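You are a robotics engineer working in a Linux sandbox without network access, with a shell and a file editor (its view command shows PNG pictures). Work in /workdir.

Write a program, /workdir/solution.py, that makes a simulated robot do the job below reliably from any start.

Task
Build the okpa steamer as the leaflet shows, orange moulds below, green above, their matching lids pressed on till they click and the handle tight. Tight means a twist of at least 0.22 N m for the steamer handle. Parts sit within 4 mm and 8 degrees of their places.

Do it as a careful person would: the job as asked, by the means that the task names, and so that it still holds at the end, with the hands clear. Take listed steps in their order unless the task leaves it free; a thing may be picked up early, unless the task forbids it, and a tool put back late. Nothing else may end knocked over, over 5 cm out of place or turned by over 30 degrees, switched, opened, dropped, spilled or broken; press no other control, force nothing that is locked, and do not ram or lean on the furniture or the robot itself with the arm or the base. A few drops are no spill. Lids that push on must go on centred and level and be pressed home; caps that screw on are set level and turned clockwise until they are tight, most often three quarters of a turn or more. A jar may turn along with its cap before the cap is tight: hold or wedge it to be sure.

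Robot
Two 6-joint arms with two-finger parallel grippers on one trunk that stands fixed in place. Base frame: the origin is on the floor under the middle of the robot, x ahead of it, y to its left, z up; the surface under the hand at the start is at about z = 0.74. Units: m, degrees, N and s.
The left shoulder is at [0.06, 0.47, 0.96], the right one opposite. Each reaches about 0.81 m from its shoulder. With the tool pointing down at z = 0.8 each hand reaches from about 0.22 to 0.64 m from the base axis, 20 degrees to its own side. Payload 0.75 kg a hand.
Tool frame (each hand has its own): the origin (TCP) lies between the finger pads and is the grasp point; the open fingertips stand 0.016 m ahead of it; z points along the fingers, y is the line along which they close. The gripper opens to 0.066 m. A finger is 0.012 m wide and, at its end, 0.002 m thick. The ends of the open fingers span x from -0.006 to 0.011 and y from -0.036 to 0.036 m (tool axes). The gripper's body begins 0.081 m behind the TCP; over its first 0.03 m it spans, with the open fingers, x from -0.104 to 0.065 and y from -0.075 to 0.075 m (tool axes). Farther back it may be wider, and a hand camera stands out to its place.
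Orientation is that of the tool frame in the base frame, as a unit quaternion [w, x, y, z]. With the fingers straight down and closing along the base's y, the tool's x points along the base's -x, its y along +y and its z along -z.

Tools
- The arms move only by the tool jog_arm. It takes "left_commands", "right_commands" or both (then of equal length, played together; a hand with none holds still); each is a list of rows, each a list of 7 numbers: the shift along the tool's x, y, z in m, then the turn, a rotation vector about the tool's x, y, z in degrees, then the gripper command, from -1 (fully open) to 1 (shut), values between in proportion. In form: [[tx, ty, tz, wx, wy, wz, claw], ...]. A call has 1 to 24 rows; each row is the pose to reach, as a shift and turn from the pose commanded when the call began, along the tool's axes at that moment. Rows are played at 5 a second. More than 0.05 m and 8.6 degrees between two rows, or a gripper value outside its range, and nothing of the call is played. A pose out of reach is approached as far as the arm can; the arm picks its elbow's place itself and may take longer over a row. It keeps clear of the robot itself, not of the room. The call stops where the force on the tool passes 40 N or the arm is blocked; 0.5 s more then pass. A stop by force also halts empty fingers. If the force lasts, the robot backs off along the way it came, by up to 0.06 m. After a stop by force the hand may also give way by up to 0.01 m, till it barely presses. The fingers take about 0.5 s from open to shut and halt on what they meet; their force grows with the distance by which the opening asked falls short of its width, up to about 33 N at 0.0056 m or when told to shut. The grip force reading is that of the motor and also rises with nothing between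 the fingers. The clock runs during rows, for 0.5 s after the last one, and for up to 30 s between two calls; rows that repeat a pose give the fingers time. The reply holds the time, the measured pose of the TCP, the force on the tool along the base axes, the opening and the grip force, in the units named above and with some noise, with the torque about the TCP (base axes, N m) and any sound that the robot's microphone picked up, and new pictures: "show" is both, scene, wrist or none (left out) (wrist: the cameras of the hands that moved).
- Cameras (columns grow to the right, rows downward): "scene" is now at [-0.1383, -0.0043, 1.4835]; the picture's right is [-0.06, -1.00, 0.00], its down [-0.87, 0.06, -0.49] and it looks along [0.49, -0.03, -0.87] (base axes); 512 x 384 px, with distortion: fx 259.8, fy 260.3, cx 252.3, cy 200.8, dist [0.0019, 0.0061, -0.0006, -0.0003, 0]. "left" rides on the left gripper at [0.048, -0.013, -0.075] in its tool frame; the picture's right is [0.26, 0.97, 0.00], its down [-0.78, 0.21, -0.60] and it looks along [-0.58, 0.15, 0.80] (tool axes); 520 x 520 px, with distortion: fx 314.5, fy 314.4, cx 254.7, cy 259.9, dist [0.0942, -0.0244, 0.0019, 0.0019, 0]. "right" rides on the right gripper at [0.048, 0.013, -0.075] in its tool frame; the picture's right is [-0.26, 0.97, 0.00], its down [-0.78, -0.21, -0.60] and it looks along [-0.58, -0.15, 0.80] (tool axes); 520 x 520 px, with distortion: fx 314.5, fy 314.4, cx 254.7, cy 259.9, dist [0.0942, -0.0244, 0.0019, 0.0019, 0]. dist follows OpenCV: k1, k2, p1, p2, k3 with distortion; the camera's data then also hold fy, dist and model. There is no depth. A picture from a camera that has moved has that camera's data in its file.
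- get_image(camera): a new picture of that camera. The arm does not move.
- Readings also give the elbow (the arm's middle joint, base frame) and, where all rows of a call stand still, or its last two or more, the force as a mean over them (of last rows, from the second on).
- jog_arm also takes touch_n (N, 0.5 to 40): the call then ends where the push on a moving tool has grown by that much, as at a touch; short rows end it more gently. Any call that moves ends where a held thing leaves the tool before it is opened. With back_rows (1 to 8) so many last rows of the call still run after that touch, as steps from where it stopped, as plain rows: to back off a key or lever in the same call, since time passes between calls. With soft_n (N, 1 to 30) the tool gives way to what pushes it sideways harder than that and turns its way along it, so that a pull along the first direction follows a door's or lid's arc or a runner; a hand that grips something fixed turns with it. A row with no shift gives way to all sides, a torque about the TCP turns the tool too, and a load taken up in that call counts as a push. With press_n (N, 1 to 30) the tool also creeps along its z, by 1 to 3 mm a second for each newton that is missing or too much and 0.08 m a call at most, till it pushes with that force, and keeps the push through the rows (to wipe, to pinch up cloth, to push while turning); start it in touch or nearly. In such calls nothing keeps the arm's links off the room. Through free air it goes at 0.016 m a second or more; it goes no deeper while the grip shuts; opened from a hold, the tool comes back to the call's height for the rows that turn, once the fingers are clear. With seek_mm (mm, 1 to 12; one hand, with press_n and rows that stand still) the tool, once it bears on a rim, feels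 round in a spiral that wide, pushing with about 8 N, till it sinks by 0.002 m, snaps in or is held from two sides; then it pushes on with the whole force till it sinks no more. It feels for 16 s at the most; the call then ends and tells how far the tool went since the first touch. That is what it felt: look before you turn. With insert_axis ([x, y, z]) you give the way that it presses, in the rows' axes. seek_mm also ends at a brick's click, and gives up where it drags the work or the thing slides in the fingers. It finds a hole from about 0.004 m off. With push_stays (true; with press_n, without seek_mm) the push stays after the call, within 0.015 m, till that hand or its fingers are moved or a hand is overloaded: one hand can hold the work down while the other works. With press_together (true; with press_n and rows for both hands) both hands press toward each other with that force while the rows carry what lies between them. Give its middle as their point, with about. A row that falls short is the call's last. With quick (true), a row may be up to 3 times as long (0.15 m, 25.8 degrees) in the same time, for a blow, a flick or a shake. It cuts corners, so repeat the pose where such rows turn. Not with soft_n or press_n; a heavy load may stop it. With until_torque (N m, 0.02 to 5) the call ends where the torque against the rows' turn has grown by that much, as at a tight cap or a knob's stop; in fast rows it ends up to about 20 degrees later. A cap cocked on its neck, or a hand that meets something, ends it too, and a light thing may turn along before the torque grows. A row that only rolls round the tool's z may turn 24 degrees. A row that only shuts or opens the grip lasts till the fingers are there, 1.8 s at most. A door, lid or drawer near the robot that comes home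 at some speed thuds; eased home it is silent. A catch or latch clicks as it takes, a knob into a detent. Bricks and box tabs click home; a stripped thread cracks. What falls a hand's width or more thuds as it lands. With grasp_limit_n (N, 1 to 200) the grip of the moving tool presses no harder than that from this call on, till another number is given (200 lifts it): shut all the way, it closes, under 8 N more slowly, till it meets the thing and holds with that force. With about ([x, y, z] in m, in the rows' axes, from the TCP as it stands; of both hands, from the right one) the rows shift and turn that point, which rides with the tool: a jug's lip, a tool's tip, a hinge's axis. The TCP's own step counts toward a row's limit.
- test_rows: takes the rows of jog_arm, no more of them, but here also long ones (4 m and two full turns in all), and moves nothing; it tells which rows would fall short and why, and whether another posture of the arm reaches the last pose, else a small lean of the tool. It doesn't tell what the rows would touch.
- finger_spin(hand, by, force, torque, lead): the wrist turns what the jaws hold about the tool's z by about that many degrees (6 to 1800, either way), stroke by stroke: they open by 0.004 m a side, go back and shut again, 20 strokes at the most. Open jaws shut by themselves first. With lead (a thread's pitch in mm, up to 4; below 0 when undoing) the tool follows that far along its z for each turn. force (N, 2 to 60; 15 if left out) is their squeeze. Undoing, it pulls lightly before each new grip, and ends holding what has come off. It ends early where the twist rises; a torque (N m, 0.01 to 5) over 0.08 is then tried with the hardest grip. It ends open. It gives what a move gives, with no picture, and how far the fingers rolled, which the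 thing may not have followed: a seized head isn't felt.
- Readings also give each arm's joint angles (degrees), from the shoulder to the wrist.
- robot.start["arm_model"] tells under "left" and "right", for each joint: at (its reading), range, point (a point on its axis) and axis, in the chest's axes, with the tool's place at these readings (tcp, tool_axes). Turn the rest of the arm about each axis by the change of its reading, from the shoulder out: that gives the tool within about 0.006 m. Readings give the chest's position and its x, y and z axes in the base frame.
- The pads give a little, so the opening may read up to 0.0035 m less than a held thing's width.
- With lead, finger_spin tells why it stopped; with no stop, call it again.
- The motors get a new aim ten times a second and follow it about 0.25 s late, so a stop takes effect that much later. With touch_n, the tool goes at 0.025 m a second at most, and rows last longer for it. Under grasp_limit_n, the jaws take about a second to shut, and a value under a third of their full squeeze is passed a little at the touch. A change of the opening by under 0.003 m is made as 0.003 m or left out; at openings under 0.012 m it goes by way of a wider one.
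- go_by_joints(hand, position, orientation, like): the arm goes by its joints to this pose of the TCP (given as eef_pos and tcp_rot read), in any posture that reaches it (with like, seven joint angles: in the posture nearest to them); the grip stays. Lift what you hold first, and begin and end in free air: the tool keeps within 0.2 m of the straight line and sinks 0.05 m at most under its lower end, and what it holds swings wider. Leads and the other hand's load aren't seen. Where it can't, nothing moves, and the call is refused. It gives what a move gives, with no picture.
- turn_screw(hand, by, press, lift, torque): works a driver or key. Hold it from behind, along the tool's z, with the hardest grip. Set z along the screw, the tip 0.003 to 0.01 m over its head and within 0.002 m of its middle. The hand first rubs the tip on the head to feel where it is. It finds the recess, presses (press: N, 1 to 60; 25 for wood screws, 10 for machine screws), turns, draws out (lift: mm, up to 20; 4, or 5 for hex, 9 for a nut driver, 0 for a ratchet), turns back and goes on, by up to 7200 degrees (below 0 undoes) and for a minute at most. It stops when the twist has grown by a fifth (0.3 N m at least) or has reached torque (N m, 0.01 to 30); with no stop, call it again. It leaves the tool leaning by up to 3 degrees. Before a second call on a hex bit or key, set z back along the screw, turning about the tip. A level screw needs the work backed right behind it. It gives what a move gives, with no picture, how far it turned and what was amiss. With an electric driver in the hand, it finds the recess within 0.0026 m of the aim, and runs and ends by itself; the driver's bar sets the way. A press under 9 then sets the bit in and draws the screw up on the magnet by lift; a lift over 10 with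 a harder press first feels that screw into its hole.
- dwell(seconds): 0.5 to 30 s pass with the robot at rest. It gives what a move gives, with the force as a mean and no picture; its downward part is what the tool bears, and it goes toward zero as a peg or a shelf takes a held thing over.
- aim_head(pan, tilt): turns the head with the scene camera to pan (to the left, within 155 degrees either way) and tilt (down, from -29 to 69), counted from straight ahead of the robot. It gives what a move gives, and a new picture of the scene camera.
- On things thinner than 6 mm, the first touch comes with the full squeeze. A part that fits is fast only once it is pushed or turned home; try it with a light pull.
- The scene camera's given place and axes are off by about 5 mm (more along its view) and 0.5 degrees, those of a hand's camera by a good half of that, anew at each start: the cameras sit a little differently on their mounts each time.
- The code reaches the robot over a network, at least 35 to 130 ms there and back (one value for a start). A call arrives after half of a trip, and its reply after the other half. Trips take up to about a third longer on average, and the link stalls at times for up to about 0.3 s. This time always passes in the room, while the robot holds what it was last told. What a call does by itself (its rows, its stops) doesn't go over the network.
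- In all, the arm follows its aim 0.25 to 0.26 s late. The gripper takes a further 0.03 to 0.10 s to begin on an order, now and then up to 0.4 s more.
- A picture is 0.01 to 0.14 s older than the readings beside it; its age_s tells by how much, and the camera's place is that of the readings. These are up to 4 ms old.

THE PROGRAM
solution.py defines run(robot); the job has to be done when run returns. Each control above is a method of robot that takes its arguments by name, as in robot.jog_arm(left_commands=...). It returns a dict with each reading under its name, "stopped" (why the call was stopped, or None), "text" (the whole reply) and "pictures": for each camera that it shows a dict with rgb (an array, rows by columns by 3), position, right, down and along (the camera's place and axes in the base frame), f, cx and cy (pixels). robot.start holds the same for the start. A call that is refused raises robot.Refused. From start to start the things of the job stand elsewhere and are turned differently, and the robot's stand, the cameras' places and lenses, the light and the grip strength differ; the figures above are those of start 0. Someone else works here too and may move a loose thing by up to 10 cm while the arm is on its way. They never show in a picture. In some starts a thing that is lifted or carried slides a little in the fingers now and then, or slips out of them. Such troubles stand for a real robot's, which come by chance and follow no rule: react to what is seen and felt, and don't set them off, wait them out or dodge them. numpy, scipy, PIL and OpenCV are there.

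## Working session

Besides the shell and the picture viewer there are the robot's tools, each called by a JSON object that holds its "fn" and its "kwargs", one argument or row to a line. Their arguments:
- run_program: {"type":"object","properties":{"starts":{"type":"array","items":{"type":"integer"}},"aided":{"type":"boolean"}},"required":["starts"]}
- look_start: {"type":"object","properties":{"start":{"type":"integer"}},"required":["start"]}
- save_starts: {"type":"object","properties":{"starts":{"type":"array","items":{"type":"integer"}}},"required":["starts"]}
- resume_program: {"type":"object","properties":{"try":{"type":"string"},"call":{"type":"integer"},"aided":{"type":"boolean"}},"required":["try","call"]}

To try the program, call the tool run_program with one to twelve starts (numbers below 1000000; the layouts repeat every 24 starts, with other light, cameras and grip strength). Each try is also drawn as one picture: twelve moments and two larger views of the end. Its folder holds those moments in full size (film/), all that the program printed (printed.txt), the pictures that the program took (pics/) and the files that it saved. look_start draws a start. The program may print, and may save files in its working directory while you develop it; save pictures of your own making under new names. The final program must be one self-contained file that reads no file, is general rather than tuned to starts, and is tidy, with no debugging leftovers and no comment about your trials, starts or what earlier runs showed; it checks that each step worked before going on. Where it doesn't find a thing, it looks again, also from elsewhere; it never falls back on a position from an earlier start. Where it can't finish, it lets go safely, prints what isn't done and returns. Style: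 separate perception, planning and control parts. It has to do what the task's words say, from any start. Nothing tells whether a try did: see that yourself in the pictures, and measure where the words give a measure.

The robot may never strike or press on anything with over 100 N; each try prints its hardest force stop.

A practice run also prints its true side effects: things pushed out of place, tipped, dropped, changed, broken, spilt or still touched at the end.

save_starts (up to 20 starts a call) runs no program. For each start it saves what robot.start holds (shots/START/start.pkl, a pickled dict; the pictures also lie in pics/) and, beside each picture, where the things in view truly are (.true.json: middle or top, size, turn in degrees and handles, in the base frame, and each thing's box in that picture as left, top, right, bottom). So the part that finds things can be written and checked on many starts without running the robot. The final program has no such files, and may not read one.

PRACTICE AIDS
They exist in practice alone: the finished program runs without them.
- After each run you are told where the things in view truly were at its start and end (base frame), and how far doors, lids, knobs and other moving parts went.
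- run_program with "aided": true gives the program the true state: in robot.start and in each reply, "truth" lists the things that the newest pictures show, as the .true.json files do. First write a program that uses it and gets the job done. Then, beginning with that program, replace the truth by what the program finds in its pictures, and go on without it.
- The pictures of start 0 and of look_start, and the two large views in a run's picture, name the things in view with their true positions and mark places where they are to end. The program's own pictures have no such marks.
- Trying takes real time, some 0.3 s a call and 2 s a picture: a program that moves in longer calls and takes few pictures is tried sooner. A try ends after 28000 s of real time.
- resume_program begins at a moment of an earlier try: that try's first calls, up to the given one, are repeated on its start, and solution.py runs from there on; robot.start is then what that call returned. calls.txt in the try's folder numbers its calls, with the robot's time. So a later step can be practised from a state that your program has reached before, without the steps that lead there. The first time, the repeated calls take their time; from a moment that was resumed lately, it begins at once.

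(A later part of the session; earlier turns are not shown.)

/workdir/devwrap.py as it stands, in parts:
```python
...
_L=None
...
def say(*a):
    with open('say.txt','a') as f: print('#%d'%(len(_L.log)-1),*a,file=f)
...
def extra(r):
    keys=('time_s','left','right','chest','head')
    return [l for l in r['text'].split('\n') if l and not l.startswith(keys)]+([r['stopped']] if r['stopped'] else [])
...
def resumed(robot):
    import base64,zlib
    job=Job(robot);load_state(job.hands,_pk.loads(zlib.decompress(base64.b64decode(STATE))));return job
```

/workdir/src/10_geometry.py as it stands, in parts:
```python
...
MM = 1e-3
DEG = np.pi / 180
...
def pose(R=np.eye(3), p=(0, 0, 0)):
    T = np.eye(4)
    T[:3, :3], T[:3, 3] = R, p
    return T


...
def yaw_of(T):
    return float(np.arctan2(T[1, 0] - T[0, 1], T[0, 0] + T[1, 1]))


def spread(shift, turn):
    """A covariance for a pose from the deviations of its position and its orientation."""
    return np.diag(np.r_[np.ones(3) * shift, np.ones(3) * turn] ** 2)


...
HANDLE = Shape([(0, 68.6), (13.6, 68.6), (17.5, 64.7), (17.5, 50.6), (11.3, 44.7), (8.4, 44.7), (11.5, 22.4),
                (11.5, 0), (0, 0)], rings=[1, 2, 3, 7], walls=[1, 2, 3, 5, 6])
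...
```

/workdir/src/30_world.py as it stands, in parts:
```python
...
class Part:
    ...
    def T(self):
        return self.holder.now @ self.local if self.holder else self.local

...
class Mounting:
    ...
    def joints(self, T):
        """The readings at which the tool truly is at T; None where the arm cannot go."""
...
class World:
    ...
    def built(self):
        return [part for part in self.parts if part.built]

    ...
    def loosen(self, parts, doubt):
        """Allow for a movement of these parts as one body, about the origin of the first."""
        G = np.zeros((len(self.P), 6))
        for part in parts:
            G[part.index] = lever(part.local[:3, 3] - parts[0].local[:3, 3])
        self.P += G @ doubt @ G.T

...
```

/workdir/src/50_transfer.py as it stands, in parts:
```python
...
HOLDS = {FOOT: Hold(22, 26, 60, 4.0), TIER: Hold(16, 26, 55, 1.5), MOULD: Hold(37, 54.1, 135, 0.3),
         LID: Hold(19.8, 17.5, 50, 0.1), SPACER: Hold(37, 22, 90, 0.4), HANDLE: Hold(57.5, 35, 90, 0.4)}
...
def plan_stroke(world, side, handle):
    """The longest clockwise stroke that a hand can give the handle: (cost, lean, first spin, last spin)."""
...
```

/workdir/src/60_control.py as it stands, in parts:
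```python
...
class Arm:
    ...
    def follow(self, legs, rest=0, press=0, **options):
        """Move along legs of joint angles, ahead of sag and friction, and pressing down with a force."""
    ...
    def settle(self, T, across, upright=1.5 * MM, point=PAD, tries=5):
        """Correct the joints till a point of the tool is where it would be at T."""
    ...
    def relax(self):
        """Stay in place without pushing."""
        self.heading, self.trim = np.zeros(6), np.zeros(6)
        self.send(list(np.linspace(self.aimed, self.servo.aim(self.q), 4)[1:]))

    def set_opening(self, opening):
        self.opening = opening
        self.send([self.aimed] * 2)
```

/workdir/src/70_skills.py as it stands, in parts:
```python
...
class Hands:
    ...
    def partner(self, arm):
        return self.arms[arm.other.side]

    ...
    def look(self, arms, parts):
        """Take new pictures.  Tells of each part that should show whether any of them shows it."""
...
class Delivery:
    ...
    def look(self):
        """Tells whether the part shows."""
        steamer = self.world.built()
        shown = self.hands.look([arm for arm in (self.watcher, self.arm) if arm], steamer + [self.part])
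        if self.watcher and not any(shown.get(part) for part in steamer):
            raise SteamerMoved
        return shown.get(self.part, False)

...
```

```bash
cd /workdir; cat src/60_control.py src/80_job.py
```

```text
# ======================================================================================================
# Control
# ======================================================================================================

class Setback(Exception):
    """A step did not work out, and has to be looked at and tried again."""


class BadGrip(Setback):
    """A part cannot be put in its seat the way it is held."""


class SteamerMoved(Setback):
    """The steamer does not show where it should."""


class Servo:
    """How far the soft joints of an arm rest from their aims, through sag, friction and loads."""

    STIFFNESS = np.array([100, 240, 230, 52, 120, 10.0])

    def __init__(self, side):
        self.side = side

    def give(self, q, force):
        """How far the joints give way while the pads exert this force."""
        return jacobian(self.side, q, carry(forward(self.side, q)[0], PAD))[:3].T @ force / self.STIFFNESS

    def slack(self, q):
        """The sag of each joint, and the half width of the band in which friction holds it."""
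        T, axes, _ = forward(self.side, q)
        fore = np.sin(q[1] + q[2])
        both = fore + np.sin(q[1] + UPPER_BEND)
        along, across = np.cross(T[:3, 2], -UP) @ axes.T, np.cross(T[:3, 0], -UP) @ axes.T
        sag = np.array([0, 0.75 * both, 0.53 * fore, 0, 0, -0.55 * across[5]]) + along * [0, 0.19, 0.06, 0.57, 0.41, 0]
        return sag * DEG, np.array([0.28, max(0.52 * both - 0.09, 0.15), 0.41 + 0.1 * fore, 0.14, 0.14, 0.35]) * DEG

    def aim(self, q, heading=0, weight=0):
        """The aim at which the joints come to q, moving the way of heading and bearing a weight."""
        sag, band = self.slack(q)
        return q - sag + heading * band + self.give(q, UP * weight)


class Arm:
    """One arm with its gripper."""

    STILL = np.array([0.05, 0.07, 0.08, 0.2, 0.15, 0.4]) * DEG

    def __init__(self, robot, world, side):
        self.robot, self.world, self.side = robot, world, side
        self.mounting, self.servo = world.mountings[side], Servo(side)
        self.other = world.mountings[opposite(side)]
        self.heading, self.trim, self.opening = np.zeros(6), np.zeros(6), FULL_OPENING
        self.aimed, self.aim_known = self.servo.aim(self.q), False
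        self.reply, self.clicked = None, False

    @property
    def q(self):
        return self.mounting.q

    @property
    def tool(self):
        return self.mounting.now

    @property
    def part(self):
        return next((part for part in self.world.parts if part.holder is self.mounting), None)

    @property
    def claw(self):
        return float(np.clip(1 - 2 * self.opening / FULL_OPENING, -1, 1))

    def room(self, other_hand=()):
        return Room(self.world, self.side, max(self.mounting.width, self.opening), load=self.part,
                    other_hand=[self.other.now, *other_hand])

    def swing(self, q):
        """Let the robot take the arm to a posture by itself; after that its aim is known exactly."""
        aim = self.servo.aim(q)
        T = forward(self.side, aim)[0]
        x, y, z, w = Rotation.from_matrix(T[:3, :3]).as_quat()
        like = np.insert(aim * JOINT_SIGNS[self.side] / DEG, 2, 0)
        self.world.read(self.robot.go_by_joints(hand=self.side, position=T[:3, 3].tolist(),
                                                orientation=[w, x, y, z], like=like.tolist()))
        self.aimed, self.aim_known, self.heading = aim, True, np.zeros(6)

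    def within_rows(self, start, end):
        """Aims up to the end that are at most a row apart."""
        d = difference(forward(self.side, end)[0], forward(self.side, start)[0])
        if norm(d[:3]) < 0.047 and norm(d[3:]) < 8 * DEG:
            return [end]
        return self.within_rows(start, (start + end) / 2) + self.within_rows((start + end) / 2, end)

    def send(self, aims, **options):
        """Play aims as rows.  Tells whether all of them were played."""
        steps = [step for a, b in zip([self.aimed] + aims, aims) for step in self.within_rows(a, b)]
        while steps:
            back, rows = inverse(forward(self.side, self.aimed)[0]), []
            for aim in steps[:24]:
                T = back @ forward(self.side, aim)[0]
                turn = rotvec(T[:3, :3]) / DEG
                if rows and norm(turn - rows[-1][3:6]) > 8.5:
                    break
                rows.append([*T[:3, 3].tolist(), *turn.tolist(), self.claw])
            reply = self.robot.jog_arm(**{self.side + "_commands": rows}, **options, show="none")
            self.world.read(reply)
            self.aimed, steps = steps[len(rows) - 1], steps[len(rows):]
            self.reply = reply
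            self.clicked |= any(sound in reply["text"] for sound in ("click", "snap"))
            if reply["stopped"]:
                say('STOPPED',self.side,extra(reply))
                self.aimed, self.aim_known = self.servo.aim(self.q), False
                return False
        return True

    def follow(self, legs, rest=0, press=0, **options):
        """Move along legs of joint angles, ahead of sag and friction, and pressing down with a force."""
        aims, before = [], self.q
        weight = (HOLDS[self.part.shape].weight if self.part else 0) - press
        for leg in legs:
            moving = np.abs(np.array(leg) - before).max(axis=0) > self.STILL
            self.heading = self.heading * moving
            for k, q in enumerate(leg):
                step = q - before
                turns = moving & (np.abs(step) > 0.005 * DEG) & (np.sign(step) != self.heading)
                self.heading = np.where(turns, np.sign(step), self.heading)
                if k == 0 and turns[:3].any():
                    aims.append(self.servo.aim(before, 0.7 * self.heading, weight) + self.trim)
                aims.append(self.servo.aim(q, self.heading, weight) + self.trim)
                before = q
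        if not self.send(aims + aims[-1:] * rest, **options):
            raise Setback("the arm was stopped")
        return before - self.q

    def route(self, q):
        if q is None:
            raise Setback("the hand cannot reach where it should go")
        return route(self.mounting, self.room(), self.q, q)

    def travel(self, q):
        """Go through free air.  An arm that ends far from where it should has lost track of its aim."""
        self.trim = np.zeros(6)
        if np.abs(self.follow(self.route(q)[1])).max() > 2 * DEG or not self.aim_known:
            say('resync',self.side,(self.q-q)/DEG)
            self.swing(q)

    def line(self, T, step=0.008, rest=0):
        path = straight_path(self.mounting, self.tool, T, step)
        if path is None:
            raise Setback("the hand cannot go straight to where it should")
        return self.follow([path], rest)

    def settle(self, T, across, upright=1.5 * MM, point=PAD, tries=5):
        """Correct the joints till a point of the tool is where it would be at T."""
        for _ in range(tries):
            off = carry(T, point) - carry(self.tool, point)
            if norm(off[:2]) < across and abs(off[2]) < upright and norm(difference(T, self.tool)[3:]) < DEG:
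                return
            self.trim = self.trim + np.clip(0.3 * self.line(T, 0.004, rest=1), -0.15 * DEG, 0.15 * DEG)
            note('settle',self.side,difference(self.tool,T),self.trim.copy())  # dev

    def push(self, force):
        """Add a downward push of the pads to the present aim."""
        change = self.servo.give(self.q, -UP * force)
        if not self.send([self.aimed + change * share for share in (0.4, 0.7, 1)]):
            raise Setback("the arm was stopped")

    def relax(self):
        """Stay in place without pushing."""
        self.heading, self.trim = np.zeros(6), np.zeros(6)
        self.send(list(np.linspace(self.aimed, self.servo.aim(self.q), 4)[1:]))

    def set_opening(self, opening):
        self.opening = opening
        self.send([self.aimed] * 2)


# ======================================================================================================
# The job
# ======================================================================================================

class Unfinished(Exception):
    """The job cannot be completed."""


class Job:
    """The leaflet's steps, each tried till it has been seen to work."""

    SPARE_TRIES = 7

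    def __init__(self, robot):
        self.hands = Hands(robot)
        self.world, self.arms = self.hands.world, self.hands.arms
        self.failures = (Setback, robot.Refused)

    def prepare(self):
        for side, arm in self.arms.items():
            arm.mounting.camera, _ = measure_mount(side, self.hands.robot.start)
        for side, arm in self.arms.items():
            arm.swing(posture(side, *HOME))
        self.world.search(self.hands.survey(), [kind for kind in KINDS if kind != "handle"])
        say('missing',[p.kind for p in self.world.parts if not p.known])
        self.loose("foot")[0].built = True

    def loose(self, kind):
        """The parts of a kind that are still to be built in.  If none is known, the table is searched."""
        for _ in range(3):
            parts = [part for part in self.world.lying_about() if part.kind == kind and not part.built]
            if parts:
                return parts
            say('new survey for',kind)
            shots = self.hands.survey()
            for fallen in (False, True):
                self.world.search(shots, [kind], fallen)
        raise Unfinished(f"no {kind} can be found")

    def carrier(self):
        return next((arm for arm in self.arms.values() if arm.part), None)

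    def fetch(self, kind, seats):
        """Get a part into a hand that can take it to one of the seats, if need be by way of the table."""
        part, seat, cost, side = plan_next(self.world, self.loose(kind), seats)
        say('=====',kind,side,round(cost,1))
        if cost > RELAY_COST:
            relay_cost, relay_side, stop = plan_relay(self.world, part, seat, Tabletop(self.hands.scene()).bare)
            say('relay',relay_cost,relay_side,stop and stop.T[:3,3])
            if relay_cost < cost + 4:
                self.hands.pick(self.arms[relay_side], part, stop)
                Delivery(self.hands, self.arms[relay_side], stop).carry_out()
                part, seat, cost, side = plan_next(self.world, [part], seats)
                say('===== then',kind,side,round(cost,1))
        self.hands.pick(self.arms[side], part, seat)
        return seat

    def put_down(self, arm):
        stop = plan_stop(self.world, arm.part, Tabletop(self.hands.scene()).bare)
        Delivery(self.hands, arm, stop).carry_out()

    def install(self, kind, seats, way=Delivery):
        """Fill the seats with parts of a kind.  Gives these parts."""
        seat, trouble, setbacks = None, None, 0
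        while not all(seat.part for seat in seats):
            try:
                if trouble:
                    self.recover(trouble)
                    trouble = None
                if not self.carrier():
                    seat = self.fetch(kind, [seat for seat in seats if not seat.part])
                way(self.hands, self.carrier(), seat).carry_out()
            except self.failures as failure:
                say('SETBACK',repr(failure))
                trouble, setbacks = failure, setbacks + 1
                if setbacks > self.SPARE_TRIES:
                    raise Unfinished(f"{kind}: {failure}") from None
        return [seat.part for seat in seats]

    def recover(self, trouble):
        for arm in self.arms.values():
            self.hands.back_off(arm)
        if isinstance(trouble, SteamerMoved):
            self.hands.find_steamer()
        if isinstance(trouble, BadGrip) and self.carrier():
            self.put_down(self.carrier())
```

```bash
cd /workdir; cat src/70_skills.py
```

```text
# ---- Looking and fetching ----------------------------------------------------------------------------

# Poses of the left tool (x, y, z, yaw and lean in degrees); the right one's are their mirror images.
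HOME = (0.30, 0.46, 1.02, -10, 10)
SURVEY = [(0.40, 0.55, 1.00, -15, -30), (0.55, 0.45, 1.00, -90, -30), (0.45, 0.35, 1.00, -60, -30),
          (0.45, 0.40, 1.00, 15, -30), (0.40, 0.15, 0.97, -15, -20), (0.40, 0.15, 0.97, -45, -20),
          (0.30, 0.15, 1.00, -90, -30)]


def posture(side, x, y, z, yaw, lean):
    sign = 1 if side == "left" else -1
    return backward(side, pose(leaning(sign * yaw * DEG, lean * DEG), (x, sign * y, z)))


class Hands:
    """What the two arms do together: keep out of each other's way, look about and pick parts up."""

    def __init__(self, robot):
        self.robot, self.world = robot, World()
        self.world.read(robot.start)
        self.arms = {side: Arm(robot, self.world, side) for side in SIDES}

    def partner(self, arm):
        return self.arms[arm.other.side]

    def nearest(self, point):
        return self.arms[min(SIDES, key=lambda side: norm(point - SHOULDER[side]))]

    def go_home(self, arm):
        home = posture(arm.side, *HOME)
        if np.abs(home - arm.q).max() > 3 * DEG:
            arm.travel(home)

    def move(self, arm, q, further=()):
        """Take an arm to a posture, once the other is out of the way of that and of further tool poses."""
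        apart = Room(self.world, arm.side, FULL_OPENING, self.world.parts, floor=0, other_hand=[arm.other.now])
        ways = [arm.mounting.tool(step) for leg in arm.route(q)[1] for step in leg[::2]]
        if min(apart.clearance(T) for T in [*ways, arm.mounting.tool(q), *further]) < 0.012:
            self.go_home(self.partner(arm))
        arm.travel(q)

    def shots(self, arms):
        rows = {arm.side + "_commands": [[0, 0, 0, 0, 0, 0, arm.claw]] for arm in arms}
        reply = self.robot.jog_arm(**rows, show="wrist")
        self.world.read(reply)
        pictures = dict(reply["pictures"])
        for arm in arms:
            if arm.side not in pictures:
                pictures.update(self.robot.get_image(camera=arm.side)["pictures"])
        return [Shot(self.world, arm.side, pictures[arm.side]) for arm in arms]

    def look(self, arms, parts):
        """Take new pictures.  Tells of each part that should show whether any of them shows it."""
        shown = {}
        for shot in self.shots(arms):
            for part, seen in self.world.observe(shot, list(dict.fromkeys(parts))).items():
                shown[part] = seen or shown.get(part, False)
        say('  look',[a.side[0] for a in arms],[(p.kind,int(b)) for p,b in shown.items() if not b],len(shown))
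        note('look',{p.index[0]:(p.kind,p.T) for p in self.world.known()},{s:(m.offsets,m.base,m.camera,m.frame) for s,m in self.world.mountings.items()},[p.index[0] for p in parts])
        note('state',dump_state(self))
        return shown

    def scene(self):
        for arm in self.arms.values():
            self.go_home(arm)
        return self.robot.aim_head(pan=0, tilt=52)["pictures"]["scene"]

    def views(self, arm, point, distance, turns):
        """Pictures of a point from several sides."""
        shots = []
        for turn in np.array(turns) * DEG * (1 if arm.side == "left" else -1):
            q = viewpoint(arm.mounting, arm.room(), point, distance, bearing(arm.side, point) + turn, 15 * DEG)
            shots += self.view_from(arm, q) if q is not None else []
        return shots

    def view_from(self, arm, q):
        self.move(arm, q)
        shots = self.shots([arm])
        self.world.observe(shots[0], self.world.lying_about())
        return shots

    def survey(self):
        """Pictures of the whole table from both hands."""
        self.world.spot(self.scene(), ("foot", "tier", "handle"))
        shots = []
        for arm in self.arms.values():
            for view in SURVEY:
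                shots += self.view_from(arm, posture(arm.side, *view))
            if self.world.foot.known:
                shots += self.views(arm, self.world.foot.T[:3, 3] + 0.04 * UP, 0.32, (-30, 30))
            self.go_home(arm)
        return shots

    def find_again(self, part):
        """Search round the place where a part was last."""
        point = part.middle * [1, 1, 0] + UP * TABLE
        self.world.forget(part)
        if part.shape in (TIER, HANDLE):
            self.world.spot(self.scene(), [part.kind])
        if not part.known:
            shots = self.views(self.nearest(point), point, 0.3, (-35, 0, 35))
            for fallen in (False, True):
                self.world.search(shots, [part.kind], fallen)
        say('find_again',part.kind,[np.round(p.T[:3,3],3).tolist() if p.known else None for p in self.world.parts if p.kind==part.kind],'was',point)

    def find_steamer(self):
        """Search for the steamer, which is not where it was."""
        point = self.world.foot.T[:3, 3] + 0.04 * UP
        for arm in sorted(self.arms.values(), key=lambda arm: arm.part is not None):
            if self.world.follow_steamer(self.views(arm, point, 0.38, (-25, 25))):
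                return
        raise Setback("the steamer cannot be found")

    def approach(self, arm, part, seat):
        """Bring the open hand close to a part and look at it.  Gives the tool's pose for the grip."""
        arm.opening = HOLDS[part.shape].opening
        for _ in range(4):
            grip, before = plan_grip(self.world, arm.side, part, seat), part.T
            if grip is None:
                raise Setback(f"the {part.kind} cannot be gripped")
            target = part.T @ grip
            self.move(arm, arm.mounting.joints(backed(target, 0.06)), [target, raised(target, 0.05)])
            near = [other for other in self.world.lying_about() if norm(other.middle - part.middle) < 0.15]
            self.world.loosen([part], spread(np.array([2, 2, 1]) * MM, 2 * DEG))
            if not self.look([arm], near).get(part):
                self.find_again(part)
                raise Setback(f"the {part.kind} is not where it was")
            change = difference(spun_like(part.shape, part.T, before), before)
            say('approach',part.kind,arm.side,'lean %.0f'%(np.arccos(-grip[2,2])/DEG),'moved',mm(change))
            if norm(change[:3]) < 0.008 and norm(change[3:]) < 8 * DEG:
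                return nudge(before, change[:3], change[3:]) @ grip
        raise Setback(f"the {part.kind} does not keep still")

    def pick(self, arm, part, seat):
        hold, target = HOLDS[part.shape], self.approach(arm, part, seat)
        arm.line(backed(target, 0.012), rest=1)
        arm.line(target, 0.004, rest=1)
        arm.settle(target, 1.5 * MM, tries=2)
        say('pick err',mm(difference(arm.tool,target)))
        arm.set_opening(0)
        say('width',arm.mounting.width)
        if not hold.fits(arm.mounting.width):
            raise Setback(f"the {part.kind} is not in the grip")
        self.world.take(part, arm.mounting, hold.height)
        g0=part.local  # dev
        arm.line(raised(arm.tool, way_up(self.world, part)))
        shown = self.look([arm], [part])
        say('grip change',mm(difference(part.local,g0)),shown.get(part))

    def back_off(self, arm):
        """After a setback: take stock of what the hand holds, and get it into free air."""
        part = arm.part
        if part and not HOLDS[part.shape].fits(arm.mounting.width):
            self.world.let_go(part)
        if arm.part:
            arm.line(raised(arm.tool, way_up(self.world, part)))
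        elif arm.opening < FULL_OPENING or not arm.aim_known:
            arm.set_opening(min(max(arm.mounting.width + 0.014, 0.03), FULL_OPENING))
            arm.line(backed(arm.tool, 0.05))
            arm.opening = FULL_OPENING
        if not arm.aim_known:
            arm.swing(arm.q)
        if part and not part.holder:
            self.find_again(part)


# ---- Putting in place --------------------------------------------------------------------------------

class Delivery:
    """A held part on its way into a seat.  The other hand's camera watches."""

    DIPS = 10

    def __init__(self, hands, arm, seat):
        self.hands, self.world, self.arm, self.seat = hands, hands.world, arm, seat
        self.part, self.hold = arm.part, HOLDS[arm.part.shape]
        self.watcher = hands.partner(arm) if seat.bearer else None
        self.spin = 0

    def tool_at(self, height, aside=(0, 0)):
        return nudge(self.seat.T, np.r_[aside, height]) @ pose(rot_z(self.spin)) @ inverse(self.part.local)

    def miss(self):
        return difference(spun_like(self.part.shape, self.part.T, self.seat.T), self.seat.T)

    def look(self):
        """Tells whether the part shows."""
        steamer = self.world.built()
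        shown = self.hands.look([arm for arm in (self.watcher, self.arm) if arm], steamer + [self.part])
        if self.watcher and not any(shown.get(part) for part in steamer):
            raise SteamerMoved
        return shown.get(self.part, False)

    def post_watcher(self):
        ghosts = [self.tool_at(height) for height in (0, 0.06, 0.12, 0.18)] + [backed(self.tool_at(0), 0.07)]
        point = self.world.foot.T[:3, 3] + 0.09 * UP
        q = viewpoint(self.watcher.mounting, self.watcher.room(ghosts), point, 0.35,
                      bearing(self.watcher.side, point), 42 * DEG)
        if q is None:
            self.hands.go_home(self.watcher)
        elif np.abs(q - self.watcher.q).max() > 4 * DEG:
            self.watcher.travel(q)

    def approach(self):
        """Come over the seat, higher than the post till the steamer has been seen."""
        self.spin = plan_spin(self.world, self.part, self.seat)
        if self.spin is None:
            raise BadGrip(f"the {self.part.kind} cannot be brought to its seat")
        joints, low = self.arm.mounting.joints, self.seat.entry + 0.015
        if self.watcher:
            high = max(low, TABLE + FOOT.height + 0.015 - self.seat.T[2, 3])
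            self.hands.move(self.arm, next((q for q in (joints(self.tool_at(h)) for h in (high, low))
                                            if q is not None), None))
            self.post_watcher()
            self.look()
            say('hover',mm(self.miss()))
        if norm(self.miss()[:3] - UP * low) > 0.01:
            self.hands.move(self.arm, joints(self.tool_at(low)))

    def line_up(self):
        """Bring the part just over its entry, till the pictures agree that it is there."""
        for _ in range(4):
            self.arm.settle(self.tool_at(self.seat.entry + 0.004), self.seat.play, 2 * MM, self.part.local[:3, 3])
            a=mm(self.miss())  # dev
            self.look()
            say('entry',a,mm(self.miss()))
            if norm(self.miss()[:2]) < 1.2 * self.seat.play:
                return

    def dip(self, aside):
        """Go a little way past the entry.  Tells whether the part went in."""
        self.arm.line(self.tool_at(self.seat.entry - 0.002, aside), 0.002)
        a=mm(self.miss())  # dev
        self.arm.push(3)
        say('dip',np.round(np.array(aside)/MM,1),a[:3],mm(self.miss())[:3])
        return self.miss()[2] < self.seat.entry - 0.0035

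    def feel_in(self):
        """Try the spots round the expected one, always the likeliest, till the part goes in."""
        spots = np.array(list(itertools.product(np.arange(-12, 13) * 0.8 * self.seat.play, repeat=2)))

        def near(spot):
            return np.exp(-(np.linalg.norm(spots - spot, axis=-1) / (2.2 * self.seat.play)) ** 2)

        chance, aside = np.exp(-0.5 * (spots ** 2).sum(axis=1) / (3 * self.seat.play) ** 2), np.zeros(2)
        for _ in range(self.DIPS):
            if self.dip(aside):
                return True
            chance *= 1 - 0.7 * near(self.miss()[:2])
            aside = spots[(near(spots[:, None]) @ chance).argmax()]
            self.arm.line(self.tool_at(self.seat.entry + 0.006, aside), 0.004)
            self.arm.settle(self.tool_at(self.seat.entry + 0.003, aside), 2 * self.seat.play, 2 * MM,
                            self.part.local[:3, 3], tries=2)
        return False

    def enter(self):
        self.approach()
        for _ in range(3):
            self.line_up()
            if self.seat.entry < 0.013 or self.feel_in():
                return
        raise BadGrip(f"the {self.part.kind} does not go into its seat")

    def lower(self):
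        self.arm.line(self.tool_at(0), 0.005 if self.seat.entry > 0.013 else 0.002, rest=1)
        say('down',mm(self.miss()))

    def press(self):
        """Push the part home; a lid till it clicks."""
        pushed, self.arm.clicked = 0, False
        while pushed < self.seat.push and not self.arm.clicked:
            step = min(self.seat.push - pushed, 8 if pushed < 16 else 3)
            self.arm.push(step)
            pushed += step
            say('pushed',pushed,mm(self.miss()),self.arm.reply[self.arm.side+'_ft_force'],self.arm.mounting.width,extra(self.arm.reply))
        self.arm.relax()
        if self.part.shape is LID and self.seat.bearer and not self.arm.clicked:
            raise Setback(f"the {self.part.kind} does not click")

    def release(self):
        self.arm.set_opening(self.hold.release)
        self.world.let_go(self.part)
        self.world.loosen([self.part], spread(1.5 * MM, 2 * DEG))
        self.world.unsettle()
        self.arm.line(backed(self.arm.tool, 0.06))
        self.arm.opening = FULL_OPENING

    def seated(self):
        miss = self.miss()
        return norm(miss[:2]) < 4 * MM and abs(miss[2]) < 3.5 * MM and norm(miss[3:5]) < 6 * DEG

    def carry_out(self):
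        self.enter()
        self.lower()
        self.press()
        self.release()
        shown = self.look()
        say('released',mm(self.miss()),shown)
        if self.seat.bearer:
            if not (self.arm.clicked or self.seated()):
                raise Setback(f"the {self.part.kind} does not sit right")
            self.world.build_in(self.part, self.seat.bearer, self.seat.T, 0.6 * self.seat.play)
            self.seat.part = self.part
```

```bash
cd /workdir; cat src/20_vision.py; cat devwrap.py; cat exp/e3.py exp/e4.py; cat build.py
```

```text
# ======================================================================================================
# Perception
# ======================================================================================================

def sample(image, u):
    u = u.astype(np.float32)
    return cv2.remap(image, u[..., 0], u[..., 1], cv2.INTER_LINEAR, borderMode=cv2.BORDER_REPLICATE)


def gradients(image):
    return cv2.Sobel(image, -1, 1, 0, scale=1 / 8), cv2.Sobel(image, -1, 0, 1, scale=1 / 8)


class View:
    """One picture with its lens.  It finds and fits shapes; poses are in the camera's frame."""

    def __init__(self, picture):
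        self.rgb = cv2.GaussianBlur(picture["rgb"].astype(np.float32), (0, 0), 0.6)
        self.focal = np.array([picture["f"], picture.get("fy", picture["f"])])
        self.centre = np.array([picture["cx"], picture["cy"]])
        self.lens = picture.get("dist", np.zeros(5))
        self.free = np.zeros(self.rgb.shape[:2], np.uint8)
        self.free[3:-3, 3:-3] = 1
        red, green, blue = cv2.split(np.log(self.rgb + 14))
        self.tints = {"orange": np.maximum(red - 0.6 * green - 0.4 * blue, 0),
                      "green": np.maximum(green - np.maximum(red, blue), 0), "dark": -0.5 * np.maximum(red, green)}
        self.blown = cv2.erode((self.rgb.min(axis=2) > 246).astype(np.float32), np.ones((3, 3)))
        self.fields = {}

    def project(self, P):
        k1, k2, p1, p2, k3 = self.lens
        x, y = np.clip(P[..., :2] / np.maximum(P[..., 2:], 1e-4), -1.5, 1.5).T
        r = np.minimum(x * x + y * y, 2.0)
        gain = 1 + r * (k1 + r * (k2 + r * k3))
        bent = [x * gain + 2 * p1 * x * y + p2 * (r + 2 * x * x), y * gain + p1 * (r + 2 * y * y) + 2 * p2 * x * y]
        return np.array(bent).T * self.focal + self.centre

    def ray(self, pixel):
        flat = (pixel - self.centre) / self.focal
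        for _ in range(5):
            flat = flat + (pixel - self.project(np.r_[flat, 1])) / self.focal
        return unit(np.r_[flat, 1])

    def shows(self, u):
        x, y = np.clip(np.round(u), 0, np.array(self.free.shape[::-1]) - 1).astype(int).T
        return self.free[y, x] > 0

    def hide(self, corners, margin=3):
        """Leave out what lies behind the convex body with these corners."""
        share = np.linspace(0, 1, 12)[:, None, None, None]
        P = (corners[:, None] * share + corners[None] * (1 - share)).reshape(-1, 3)
        P = P[(np.abs(P[:, :2]).max(axis=1) < 1.5 * P[:, 2])]
        if len(P):
            hull = cv2.convexHull(np.round(self.project(P)).astype(np.int32))
            cv2.fillConvexPoly(self.free, hull, 0)
            cv2.polylines(self.free, [hull], True, 0, 2 * margin)

    def outline(self, shape, T, others=(), pixels=5.0, whole=False):
        """The shape's edge points that should show, with their pixels, normals and outward sides.

        Each of the others is a shape, its pose, and whether it has the same tint.
        """
        step = pixels * norm(carry(T, shape.middle)) / self.focal[0]
        X, tangents, outward = shape.contour(inverse(T)[:3, 3], step)
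        P = carry(T, X)
        u = self.project(P)
        along = unit(self.project(P + 1e-4 * tangents @ T[:3, :3].T) - u)
        keep = (P[:, 2] > 0.02) & (self.shows(u) | whole)
        for other, place, alike in others:
            middle = carry(place, other.middle)
            near = keep & (np.linalg.norm(np.cross(unit(P), middle), axis=1) < other.size)
            if near.any():
                behind = other.depth(inverse(place)[:3, 3], unit(P[near]) @ place[:3, :3])
                keep[near] = behind > np.linalg.norm(P[near], axis=1) - 2 * MM
                outward[near] *= ~(alike & np.isfinite(behind))
        return X[keep], u[keep], (along[:, ::-1] * [-1, 1])[keep], outward[keep], keep.mean()

    def field(self, tint, blur):
        """Per pixel: the doubled direction of its edge, and the way in which the tint falls off."""
        if (tint, blur) not in self.fields:
            gx, gy = gradients(cv2.GaussianBlur(self.rgb, (0, 0), 0.5 * blur))
            doubled = np.dstack([(gx * gx - gy * gy).sum(axis=2), 2 * (gx * gy).sum(axis=2)])
            doubled /= np.linalg.norm(doubled, axis=2, keepdims=True) + 45 / blur ** 2
            falling = np.zeros_like(doubled)
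            if tint:
                falling = -np.dstack(gradients(cv2.GaussianBlur(self.tints[tint], (0, 0), 0.5 * blur + 0.3)))
                falling /= np.linalg.norm(falling, axis=2, keepdims=True) + 0.05 / blur
            field = np.dstack([doubled, falling]) * self.free[..., None]
            self.fields[tint, blur] = cv2.GaussianBlur(field.astype(np.float32), (0, 0), 0.6 * blur)
        return self.fields[tint, blur]

    def slide(self, shape, tint, T, reach, others=()):
        """Slide the outline over the picture by up to reach pixels: the best score and the pose there."""
        middle = carry(T, shape.middle)
        size = self.focal[0] * shape.size / norm(middle)
        blur = 1 if size < 30 else 2 if size < 70 else 3
        X, u, n, outward, _ = self.outline(shape, T, others, max(2.5, size / 9), whole=True)
        if len(u) < 8:
            return 0.0, T
        weights = np.column_stack([n[:, 0] ** 2 - n[:, 1] ** 2, 2 * n[:, 0] * n[:, 1], n * outward[:, None]])
        if tint:
            weights[:, :2] *= 0.25
        steps = np.arange(-(reach // blur), reach // blur + 1) * blur
        grid = np.stack(np.meshgrid(steps, steps), axis=-1).reshape(-1, 2)
        values = cv2.remap(self.field(tint, blur), (u[:, None] + grid).astype(np.float32), None, cv2.INTER_LINEAR)
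        score = np.einsum("igc,ic->g", values, weights.astype(np.float32))
        score /= np.abs(outward).sum() + 0.25 * len(u) + 3 if tint else len(u) + 3
        best = score.argmax()
        centre = u.mean(axis=0)
        return score[best], pose(rot_between(self.ray(centre), self.ray(centre + grid[best]))) @ T

    def edges(self, tint, u, n, outward, reach):
        """For each outline point, how far along its normal the likeliest edge lies, and how clear it is."""
        s = np.arange(-reach - 1.5, reach + 1.51, 0.5)
        line = u[:, None] + s[:, None] * n[:, None]
        lines = np.concatenate([line + k * (n[:, ::-1] * [-1, 1])[:, None] for k in (-1.5, 0, 1.5)])
        colour = sample(self.rgb, lines).reshape(3, len(u), -1, 3).mean(axis=0)
        change = np.linalg.norm(colour[:, 3:-1] - colour[:, 1:-3], axis=2)
        before, peak, after = change[:, :-2], change[:, 1:-1], change[:, 2:]
        clear = np.where((peak >= before) & (peak > after), np.clip((peak - 2) / 10, 0, 1), 0)
        if tint:
            level = sample(self.tints[tint], lines).reshape(3, len(u), -1).mean(axis=0)
            fall = (level[:, :-6] - level[:, 6:]) * outward[:, None]
            clear *= np.where(outward[:, None] != 0, np.clip(fall / 0.12, 0, 1), 1)
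        merit = clear * np.minimum(peak, 40) ** 0.35 * np.exp(-(s[3:-3] / reach) ** 2)
        i, j = np.arange(len(u)), merit.argmax(axis=1)
        a, b, c = before[i, j], peak[i, j], after[i, j]
        offset = s[3:-3][j] + 0.25 * (a - c) / np.minimum(a - 2 * b + c, -1e-6)
        return np.where(clear[i, j] > 0, offset, 0), clear[i, j]

    def fit(self, shape, tint, T, doubt, reaches, others=()):
        """Pull the outline onto the picture's edges, from T and within doubt (a covariance)."""
        first, prior = T, np.linalg.inv(doubt)
        size = self.focal[0] * shape.size / norm(carry(T, shape.middle))
        for reach in reaches:
            X, u, n, outward, share = self.outline(shape, T, others, np.clip(size / 12, 2, 5))
            if len(u) < 10:
                return None
            offset, clear = self.edges(tint, u, n, outward, reach)
            found = u + offset[:, None] * n
            for scale in (0.45 * reach, 0.3 * reach, 0.25 * reach):
                P = carry(T, X)
                miss = ((found - self.project(P)) * n).sum(axis=1)
                G = np.column_stack([n, -(n * P[:, :2]).sum(axis=1) / P[:, 2]]) * self.focal[0] / P[:, 2:]
                J = np.hstack([G, np.cross(P - T[:3, 3], G)])
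                weight = clear / (1 + (miss / scale) ** 2) / max(scale, 0.8) ** 2
                information, pull = J.T @ (J * weight[:, None]), J.T @ (weight * miss)
                step = np.linalg.solve(information + prior, pull + prior @ difference(first, T))
                T = nudge(T, step[:3], step[3:])
        match = np.minimum(2 * clear, 1) * np.exp(-(miss / (0.8 + size / 250)) ** 2)
        counts = 1.0 + (outward != 0) if tint else 1 - 0.7 * sample(self.blown, u[None])[0]
        covariance = np.linalg.inv(information + np.linalg.inv(spread(0.04, 30 * DEG)))
        remainder = covariance @ (pull - information @ step)
        return Fit(T, remainder, covariance, np.average(match, weights=counts), len(u), share)

    def locate(self, shape, tint, T, doubt, others=()):
        """Fits of a shape that is expected at T, from as many poses as the doubt calls for."""
        distance = norm(carry(T, shape.middle))
        shift = np.sqrt(np.linalg.eigvalsh(doubt[:3, :3])[-1])
        reach = int(np.clip(3 * shift * self.focal[0] / distance + 8, 0, 75))
        own = np.sqrt(np.diag(turned(doubt, T[:3, :3].T))[3:])
        turns = [np.zeros(3)] + [rot_z(k * 60 * DEG)[0] * tilt for tilt in (6 * DEG, 17 * DEG) for k in range(6)
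                                 if own[:2].max() > 0.4 * tilt]
        if len(shape.holes):
            turns += [UP * k * 10 * DEG for k in range(-5, 7) if 0 < abs(k * 10 * DEG) < 2.5 * own[2]]
        about = pose(p=shape.middle)
        starts = [self.slide(shape, tint, T @ about @ pose(rot(turn)) @ inverse(about), reach, others)
                  for turn in turns]
        starts = [start for _, start in sorted(starts, key=lambda s: -s[0])[:5]] + [T]
        doubt = 3 * doubt + spread(2 * MM, 2 * DEG)
        wide = np.clip(self.focal[0] * shape.size / distance / 8, 3, 9)
        fits = [self.fit(shape, tint, start, doubt, (wide, 0.7 * wide, 0.4 * wide + 1, 2.5, 2), others)
                for start in starts]
        return list(filter(None, fits + [self.fit(shape, tint, T, doubt / 3, (3, 2.5, 2), others)]))


class Fit:
    """A fitted pose, with the share of the outline that matched (quality) and the share that showed.

    T plus remainder is what the picture alone says, and covariance is how sure that is.
    """

    def __init__(self, T, remainder, covariance, quality, count, share):
        self.T, self.remainder, self.covariance = T, remainder, covariance
        self.quality, self.count, self.share = quality, count, share

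    def measurement(self, shape, camera, expected):
        """The difference from the expected pose and its covariance, in the frame that camera is given in."""
        distance = norm(self.T[:3, 3])
        sight = np.r_[self.T[:3, 3], 0, 0, 0]
        floor = spread(0.2 * MM + 0.002 * distance, 0.4 * DEG) + np.outer(sight, sight) * 0.006 ** 2
        seen = spun_like(shape, camera @ nudge(self.T, self.remainder[:3], self.remainder[3:]), expected)
        return difference(seen, expected), turned(2 * self.covariance + floor, camera[:3, :3])


def measure_mount(side, reply):
    """Where the hand's camera truly sits, from where the open fingers show in its picture."""
    view, fingers = View(reply["pictures"][side]), Fingers(reply[side + "_grip_width"])
    nominal = inverse(CAMERA_MOUNT[side])
    fits = [view.fit(fingers, "dark", nudge(nominal, np.array([x, y, 0]) * 3 * MM), spread(5 * MM, 0.15 * DEG),
                     (30, 20, 12, 6, 3, 2)) for x, y in ((0, 0), (1, 1), (1, -1), (-1, 1), (-1, -1))]
    best = max(filter(None, fits), key=lambda fit: fit.quality)
    return inverse(best.T), best.quality


# ---- development only: log every call ----
import pickle as _pk, time as _tm, traceback as _tb
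class _Log:
    def __init__(s, robot):
        s._r=robot; s.Refused=robot.Refused; s.start=robot.start; s.log=[('start',{},s._slim(robot.start))]; s.notes=[]
    def _slim(s,r):
        if not isinstance(r,dict): return r
        r=dict(r)
        if r.get('pictures'): r['pictures']={k:{a:b for a,b in p.items() if a!='rgb'} for k,p in r['pictures'].items()}
        return r
    def __getattr__(s,name):
        f=getattr(s._r,name)
        def call(**kw):
            try: r=f(**kw)
            except s.Refused as e:
                s.log.append((name,kw,'refused: '+str(e))); raise
            s.log.append((name,kw,s._slim(r))); return r
        return call
_L=None
def note(*a):
    if a[0]!='cand': _L.notes.append((len(_L.log)-1,)+a)
def say(*a):
    with open('say.txt','a') as f: print('#%d'%(len(_L.log)-1),*a,file=f)
_main=globals().get('experiment') or run
def run(robot):
    global _L
    np.set_printoptions(precision=2,suppress=True,linewidth=200)
    _L=_Log(robot);t=_tm.time();c=_tm.process_time()
    try: _main(_L)
    except Exception as e: say(_tb.format_exc()[-1500:]);print('EXC',repr(e))
    finally:
        _pk.dump((_L.log,_L.notes),open('log.pkl','wb'));print('calls',len(_L.log),'real %.0f cpu %.0f'%(_tm.time()-t,_tm.process_time()-c))
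def mm(d): return np.round(np.r_[d[:3]/MM,d[3:]/DEG],1)
def extra(r):
    keys=('time_s','left','right','chest','head')
    return [l for l in r['text'].split('\n') if l and not l.startswith(keys)]+([r['stopped']] if r['stopped'] else [])
def dump_state(h):
    w=h.world
    return dict(P=w.P.astype(np.float32),parts=[(p.local,p.holder and p.holder.side,p.confirmed,p.built) for p in w.parts],
        mounts={s:(m.offsets,m.base,m.camera,m.frame) for s,m in w.mountings.items()},
        arms={s:(a.heading.copy(),a.trim.copy(),a.opening,a.aimed.copy(),a.aim_known) for s,a in h.arms.items()})
def load_state(h,st):
    w=h.world;P=st['P'].astype(float);w.P=(P+P.T)/2+np.eye(len(P))*1e-11
    for p,(T,s,c,b) in zip(w.parts,st['parts']): p.local,p.holder,p.confirmed,p.built=T,s and w.mountings[s],c,b
    for s,m in w.mountings.items(): m.offsets,m.base,m.camera,m.frame=st['mounts'][s]
    for s,a in h.arms.items(): a.heading,a.trim,a.opening,a.aimed,a.aim_known=st['arms'][s]
def resumed(robot):
    import base64,zlib
    job=Job(robot);load_state(job.hands,_pk.loads(zlib.decompress(base64.b64decode(STATE))));return job
def experiment(robot):
    job=Job(robot);h=job.hands;w=job.world
    job.prepare()
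    yaw=plan_tier_yaw(w,job.loose('orange mould')[0])
    t1,=job.install('tier',[Seat(w.foot,pose(rot_z(yaw),UP*.032),.118,.8*MM,2)])
    ms=job.install('orange mould',hole_seats(t1)[:1])
    job.install('orange lid',[Seat(m,pose(p=UP*.0412),.007,1.2*MM,36) for m in ms])
    job.install('spacer',[Seat(w.foot,pose(p=UP*.057),.093,.8*MM,2)])
    t2,=job.install('tier',[Seat(w.foot,pose(p=UP*.107),.043,.8*MM,2,t1)])
    seat=Seat(w.foot,pose(p=UP*.132),.018,.7*MM,4)
    job.fetch('handle',[seat])
    arm=job.carrier();d=Delivery(h,arm,seat);handle=arm.part
    d.approach();d.line_up();d.lower()
    for k in range(3):
        arm.push(2);say('pushed',mm(d.miss()),arm.reply[arm.side+'_ft_force'],extra(arm.reply))
    d.look();say('seen',mm(d.miss()))
    arm.push(-6)
    d.release();d.look();say('released',mm(d.miss()))
    cost,lean,a,b,side=min((*plan_stroke(w,s,handle),s) for s in SIDES)
    say('stroke',cost,lean/DEG,a/DEG,b/DEG,side)
    hold=HOLDS[HANDLE];arm2=h.arms[side]
    if arm2 is not arm: h.go_home(arm)
    arm=arm2;arm.opening=hold.opening;watcher=h.partner(arm)
    def tool(spin): return pose(p=np.r_[w.foot.T[:2,3],handle.T[2,3]])@hold.tool(lean,spin)
    h.move(arm,arm.mounting.joints(backed(tool(a),.06)),[tool(x) for x in np.linspace(a,b,5)])
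    point=w.foot.T[:3,3]+.12*UP
    q=viewpoint(watcher.mounting,watcher.room([tool(x) for x in np.linspace(a,b,5)]),point,.35,bearing(watcher.side,point),42*DEG)
    if q is not None: watcher.travel(q)
    h.look([watcher,arm],w.built()+[handle])
    arm.line(tool(a),.004,rest=1)
    total=0
    for k in range(24):
        arm.settle(tool(a),1.2*MM);arm.set_opening(0)
        n=int((a-b)/(12*DEG))+1;sp=np.linspace(a,b,n+1);top=0
        for s0,s1 in zip(sp,sp[1:]):
            path=[arm.mounting.joints(tool(x)) for x in np.linspace(s0,s1,5)[1:]]
            e=arm.follow([path],press=4);r=arm.reply
            tz=np.dot(r[side+'_ft_torque'],arm.tool[:3,2]);total+=s0-s1
            say('turn %.0f'%(total/DEG),'err',np.round(e/DEG,2),'tz %.2f'%tz,r[side+'_ft_torque'],r[side+'_ft_force'],mm(difference(arm.tool,tool(s1))),[x for x in extra(r) if 'allow' not in x])
            top=max(top,abs(e[5]))
        arm.push(-4);arm.set_opening(hold.release)
        w.loosen([handle],spread(1*MM,1*DEG));w.loosen(w.built(),spread(np.array([1,1,0])*MM,np.array([0,0,2])*DEG))
        h.look([watcher,arm],w.built()+[handle])
        say('stroke end z %.1f'%((handle.T[2,3]-w.foot.T[2,3])/MM),'yaw t1 %.1f t2 %.1f'%(yaw_of(t1.T)/DEG,yaw_of(t2.T)/DEG),w.foot.T[:2,3]/MM)
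        if total>900*DEG or abs(wrap(yaw_of(t1.T)-yaw,120*DEG))>12*DEG: break
        arm.follow([[arm.mounting.joints(tool(x)) for x in np.linspace(b,a,int((a-b)/(4*DEG))+2)[1:]]])
    arm.line(backed(arm.tool,.06))
    h.scene()
def turn_test(h,arm,handle,total_max=1100):
    w=h.world;hold=HOLDS[HANDLE];side=arm.side;t1,t2=[p for p in w.parts if p.kind=='tier']
    cost,lean,a,b=plan_stroke(w,side,handle);watcher=h.partner(arm)
    say('stroke',cost,lean/DEG,a/DEG,b/DEG,side)
    arm.opening=hold.opening
    def tool(spin): return pose(p=np.r_[w.foot.T[:2,3],handle.T[2,3]])@hold.tool(lean,spin)
    h.move(arm,arm.mounting.joints(backed(tool(a),.06)))
    h.look([watcher,arm],w.built()+[handle])
    arm.line(tool(a),.004,rest=1)
    total=0;y0=yaw_of(t1.T)
    for k in range(24):
        arm.settle(tool(a),1.2*MM);arm.set_opening(0)
        n=int((a-b)/(15*DEG))+1;sp=np.linspace(a,b,n+1);top=0
        for s0,s1 in zip(sp,sp[1:]):
            path=[arm.mounting.joints(tool(x)) for x in np.linspace(s0,s1,5)[1:]]
            e=arm.follow([path],press=3);r=arm.reply
            tz=np.dot(r[side+'_ft_torque'],arm.tool[:3,2]);total+=s0-s1
            say('turn %.0f'%(total/DEG),'e5 %.2f'%(e[5]/DEG),'tz %.2f'%tz,'Mz',r[side+'_ft_torque'][2],r[side+'_ft_force'],mm(difference(arm.tool,tool(s1))),[x for x in extra(r) if 'allow' not in x])
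        arm.relax();arm.set_opening(hold.release)
        w.loosen([handle],spread(1*MM,1*DEG));w.loosen(w.built(),spread(np.array([1,1,0])*MM,np.array([0,0,6])*DEG))
        h.look([watcher,arm],w.built()+[handle])
        say('stroke end z %.1f'%((handle.T[2,3]-w.foot.T[2,3])/MM),'yaw t1 %.1f t2 %.1f'%(yaw_of(t1.T)/DEG,yaw_of(t2.T)/DEG),w.foot.T[:2,3]/MM,[(t['name'][8:],t['yaw']) for t in arm.reply.get('truth') or _L.log[-1][2].get('truth',[]) if 'steamer' in t['name']])
        if total>total_max*DEG or abs(wrap(yaw_of(t1.T)-y0,120*DEG))>12*DEG: break
        arm.follow([[arm.mounting.joints(tool(x)) for x in np.linspace(b,a,int((a-b)/(4*DEG))+2)[1:]]])
    arm.line(backed(arm.tool,.06))
def experiment(robot):
    job=resumed(robot);h=job.hands;w=job.world
    seat=handle_seat(w.foot)
    arm=job.carrier();d=Delivery(h,arm,seat);handle=arm.part
    d.spin=yaw_of(inverse(seat.T)@handle.T)
    say('start',mm(d.miss()))
    for k in range(6):
        d.line_up()
        ok=d.feel_in();say('feel',ok)
        if ok:
            for j in range(2):
                arm.push(3);say('push',mm(d.miss()),extra(arm.reply))
            break
        arm.line(d.tool_at(seat.entry+.008),.004);say('up',mm(d.miss()))
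    if not ok: return
    d.look();say('seen',mm(d.miss()))
    arm.relax();d.release();d.look();say('released',mm(d.miss()))
    turn_test(h,arm,handle)
"""python build.py final | dev [experiment.py]"""
import sys,glob
s=''.join(open(f).read() for f in sorted(glob.glob('/workdir/src/[0-9]*.py'))).rstrip()+'\n'
if sys.argv[1]=='final': s=''.join(l for l in s.splitlines(True) if not l.rstrip().endswith('# dev') and not l.strip().startswith(('say(','note(')))
if sys.argv[1]=='dev':
    for f in sys.argv[2:]: s+='\n'+open(f).read()
    s+=open('/workdir/devwrap.py').read()
compile(s,'solution.py','exec');open('/workdir/solution.py','w').write(s);print(len(s.splitlines()),'lines')
```

```bash
cd /workdir; ls runs | tail -12; head -5 runs/015_start144/calls.txt | cut -c1-200; tail -8 runs/015_start144/calls.txt | cut -c1-200; tail -14 runs/015_start144/say.txt | cut -c1-220; cat mkstate.py; cat sv.sh; cat sh.py
```

```text
010_start99
011_start120
011_start121
011_start123
012_start144
012_start147
012_start149
012_start150
012_start161
013_start144
014_start144
015_start144
1 2.0 s go_by_joints
2 3.6 s go_by_joints
3 4.8 s aim_head
4 16.2 s jog_arm
5 17.6 s jog_arm
402 874.3 s jog_arm
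403 875.9 s jog_arm
404 877.6 s jog_arm
405 879.0 s jog_arm
406 880.4 s jog_arm
407 881.6 s jog_arm
408 882.8 s jog_arm
409 883.6 s jog_arm
#199 Traceback (most recent call last):
  File "solution.py", line 1900, in run
    try: _main(_L)
         ~~~~~^^^^
  File "solution.py", line 1870, in experiment
    turn_test(h,arm,handle)
    ~~~~~~~~~^^^^^^^^^^^^^^
  File "solution.py", line 1852, in turn_test
    arm.line(backed(arm.tool,.06))
    ~~~~~~~~^^^^^^^^^^^^^^^^^^^^^^
  File "solution.py", line 1406, in line
    raise Setback("the hand cannot go straight to where it should")
<run_path>.Setback: the hand cannot go straight to where it should

"""mkstate.py run call -> exp/state.py (state noted after the look at that call)"""
from lib import *
import base64,zlib
run,i=sys.argv[1],int(sys.argv[2]);log,notes=loadrun(run)
st=[n for n in notes if n[0]==i and n[1]=='state']
if st: st=st[-1][2]
else:
    w,_,_=world_at(log,notes,i);C=commands(log)[i];held=sys.argv[3]
    parts=[]
    for p in w.parts:
        h=p.kind=='handle'
        parts.append((inverse(w.mountings[held].now)@p.T if h else p.local,held if h else None,True,p.known and not h and gap(p.shape,p.T,FOOT,w.foot.T)<.08))
    st=dict(P=w.P,parts=parts,mounts={s:(m.offsets,m.base,m.camera,m.frame) for s,m in w.mountings.items()},
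        arms={s:(np.zeros(6),np.zeros(6),0 if s==held else .066,backward(s,C[s]),True) for s in SIDES})
open('exp/state.py','w').write('STATE=%r\n'%base64.b64encode(zlib.compress(pickle.dumps(st))).decode())
#!/bin/bash
# sv.sh run from to [grep -v pattern]
f=$(ls -d /workdir/runs/$1*|head -1)/say.txt
awk -v a=${2:-0} -v b=${3:-99999} '{n=substr($1,2)+0; if($1 !~ /^#/ || (n>=a && n<=b)) print}' $f | grep -vE "${4:-  look .*\[\] }" | sed -E "s/['\"]?(left|right) joints allow[^]]*\]['\"]?,? ?//g; s/  +/ /g; s/\[ /[/g" | cut -c1-${W:-200}
from lib import *
a=sys.argv
show(a[1],[int(x) for x in a[2].split(',')],cols=int(a[3]) if len(a)>3 else 4,scale=float(a[4]) if len(a)>4 else .75)
log,notes=loadrun(a[1])
for n in notes:
    if n[1]=='fit' and str(n[0]) in a[2].split(','): print(n[0],n[2][0],n[4],'held'*n[5],'q %.2f sh %.2f'%(n[6],n[7]),np.round(np.r_[n[8][:3]/MM,n[8][3:]/DEG],1),'chi %.0f'%n[9])
```

```bash
cd /workdir; export OMP_NUM_THREADS=1 OPENBLAS_NUM_THREADS=1; cp exp/state.py exp/state_012.py; python mkstate.py 015_start144 199 && cat > exp/e5.py <<'EOF'
def experiment(robot):
    job=resumed(robot);h=job.hands;w=job.world
    handle=[p for p in w.parts if p.kind=='handle'][0];arm=h.arms['right']
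    hold=HOLDS[HANDLE];side=arm.side;t1,t2=[p for p in w.parts if p.kind=='tier']
    cost,lean,a,b=plan_stroke(w,side,handle);watcher=h.partner(arm)
    say('stroke',cost,lean/DEG,a/DEG,b/DEG,side)
    def tool(spin): return pose(p=np.r_[w.foot.T[:2,3],handle.T[2,3]])@hold.tool(lean,spin)
    total=0;y0=yaw_of(t1.T)
    for k in range(8):
        arm.follow([[arm.mounting.joints(tool(x)) for x in np.linspace(b,a,int((a-b)/(4*DEG))+2)[1:]]])
        arm.settle(tool(a),1.2*MM);arm.set_opening(0)
        n=int((a-b)/(15*DEG))+1;sp=np.linspace(a,b,n+1);row=[]
        for s0,s1 in zip(sp,sp[1:]):
            path=[arm.mounting.joints(tool(x)) for x in np.linspace(s0,s1,5)[1:]]
            e=arm.follow([path],press=3);r=arm.reply
            total+=s0-s1
            row.append('%.1f/%.2f'%(e[5]/DEG,r[side+'_ft_torque'][2]))
            row+=[x for x in extra(r) if 'allow' not in x]
        say('turn %.0f'%(total/DEG),*row)
        arm.relax();arm.set_opening(hold.release)
        w.loosen([handle],spread(1*MM,1*DEG));w.loosen(w.built(),spread(np.array([2,2,0])*MM,np.array([0,0,20])*DEG))
        h.look([watcher,arm],w.built()+[handle])
        say('stroke end z %.1f'%((handle.T[2,3]-w.foot.T[2,3])/MM),'yaw t1 %.1f t2 %.1f'%(yaw_of(t1.T)/DEG,yaw_of(t2.T)/DEG),w.foot.T[:2,3]/MM,[(t['name'][8:],t['yaw']) for t in _L.log[-1][2].get('truth',[]) if 'steamer' in t['name']])
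EOF
python build.py dev exp/state.py exp/e5.py
```

```text
1900 lines
```

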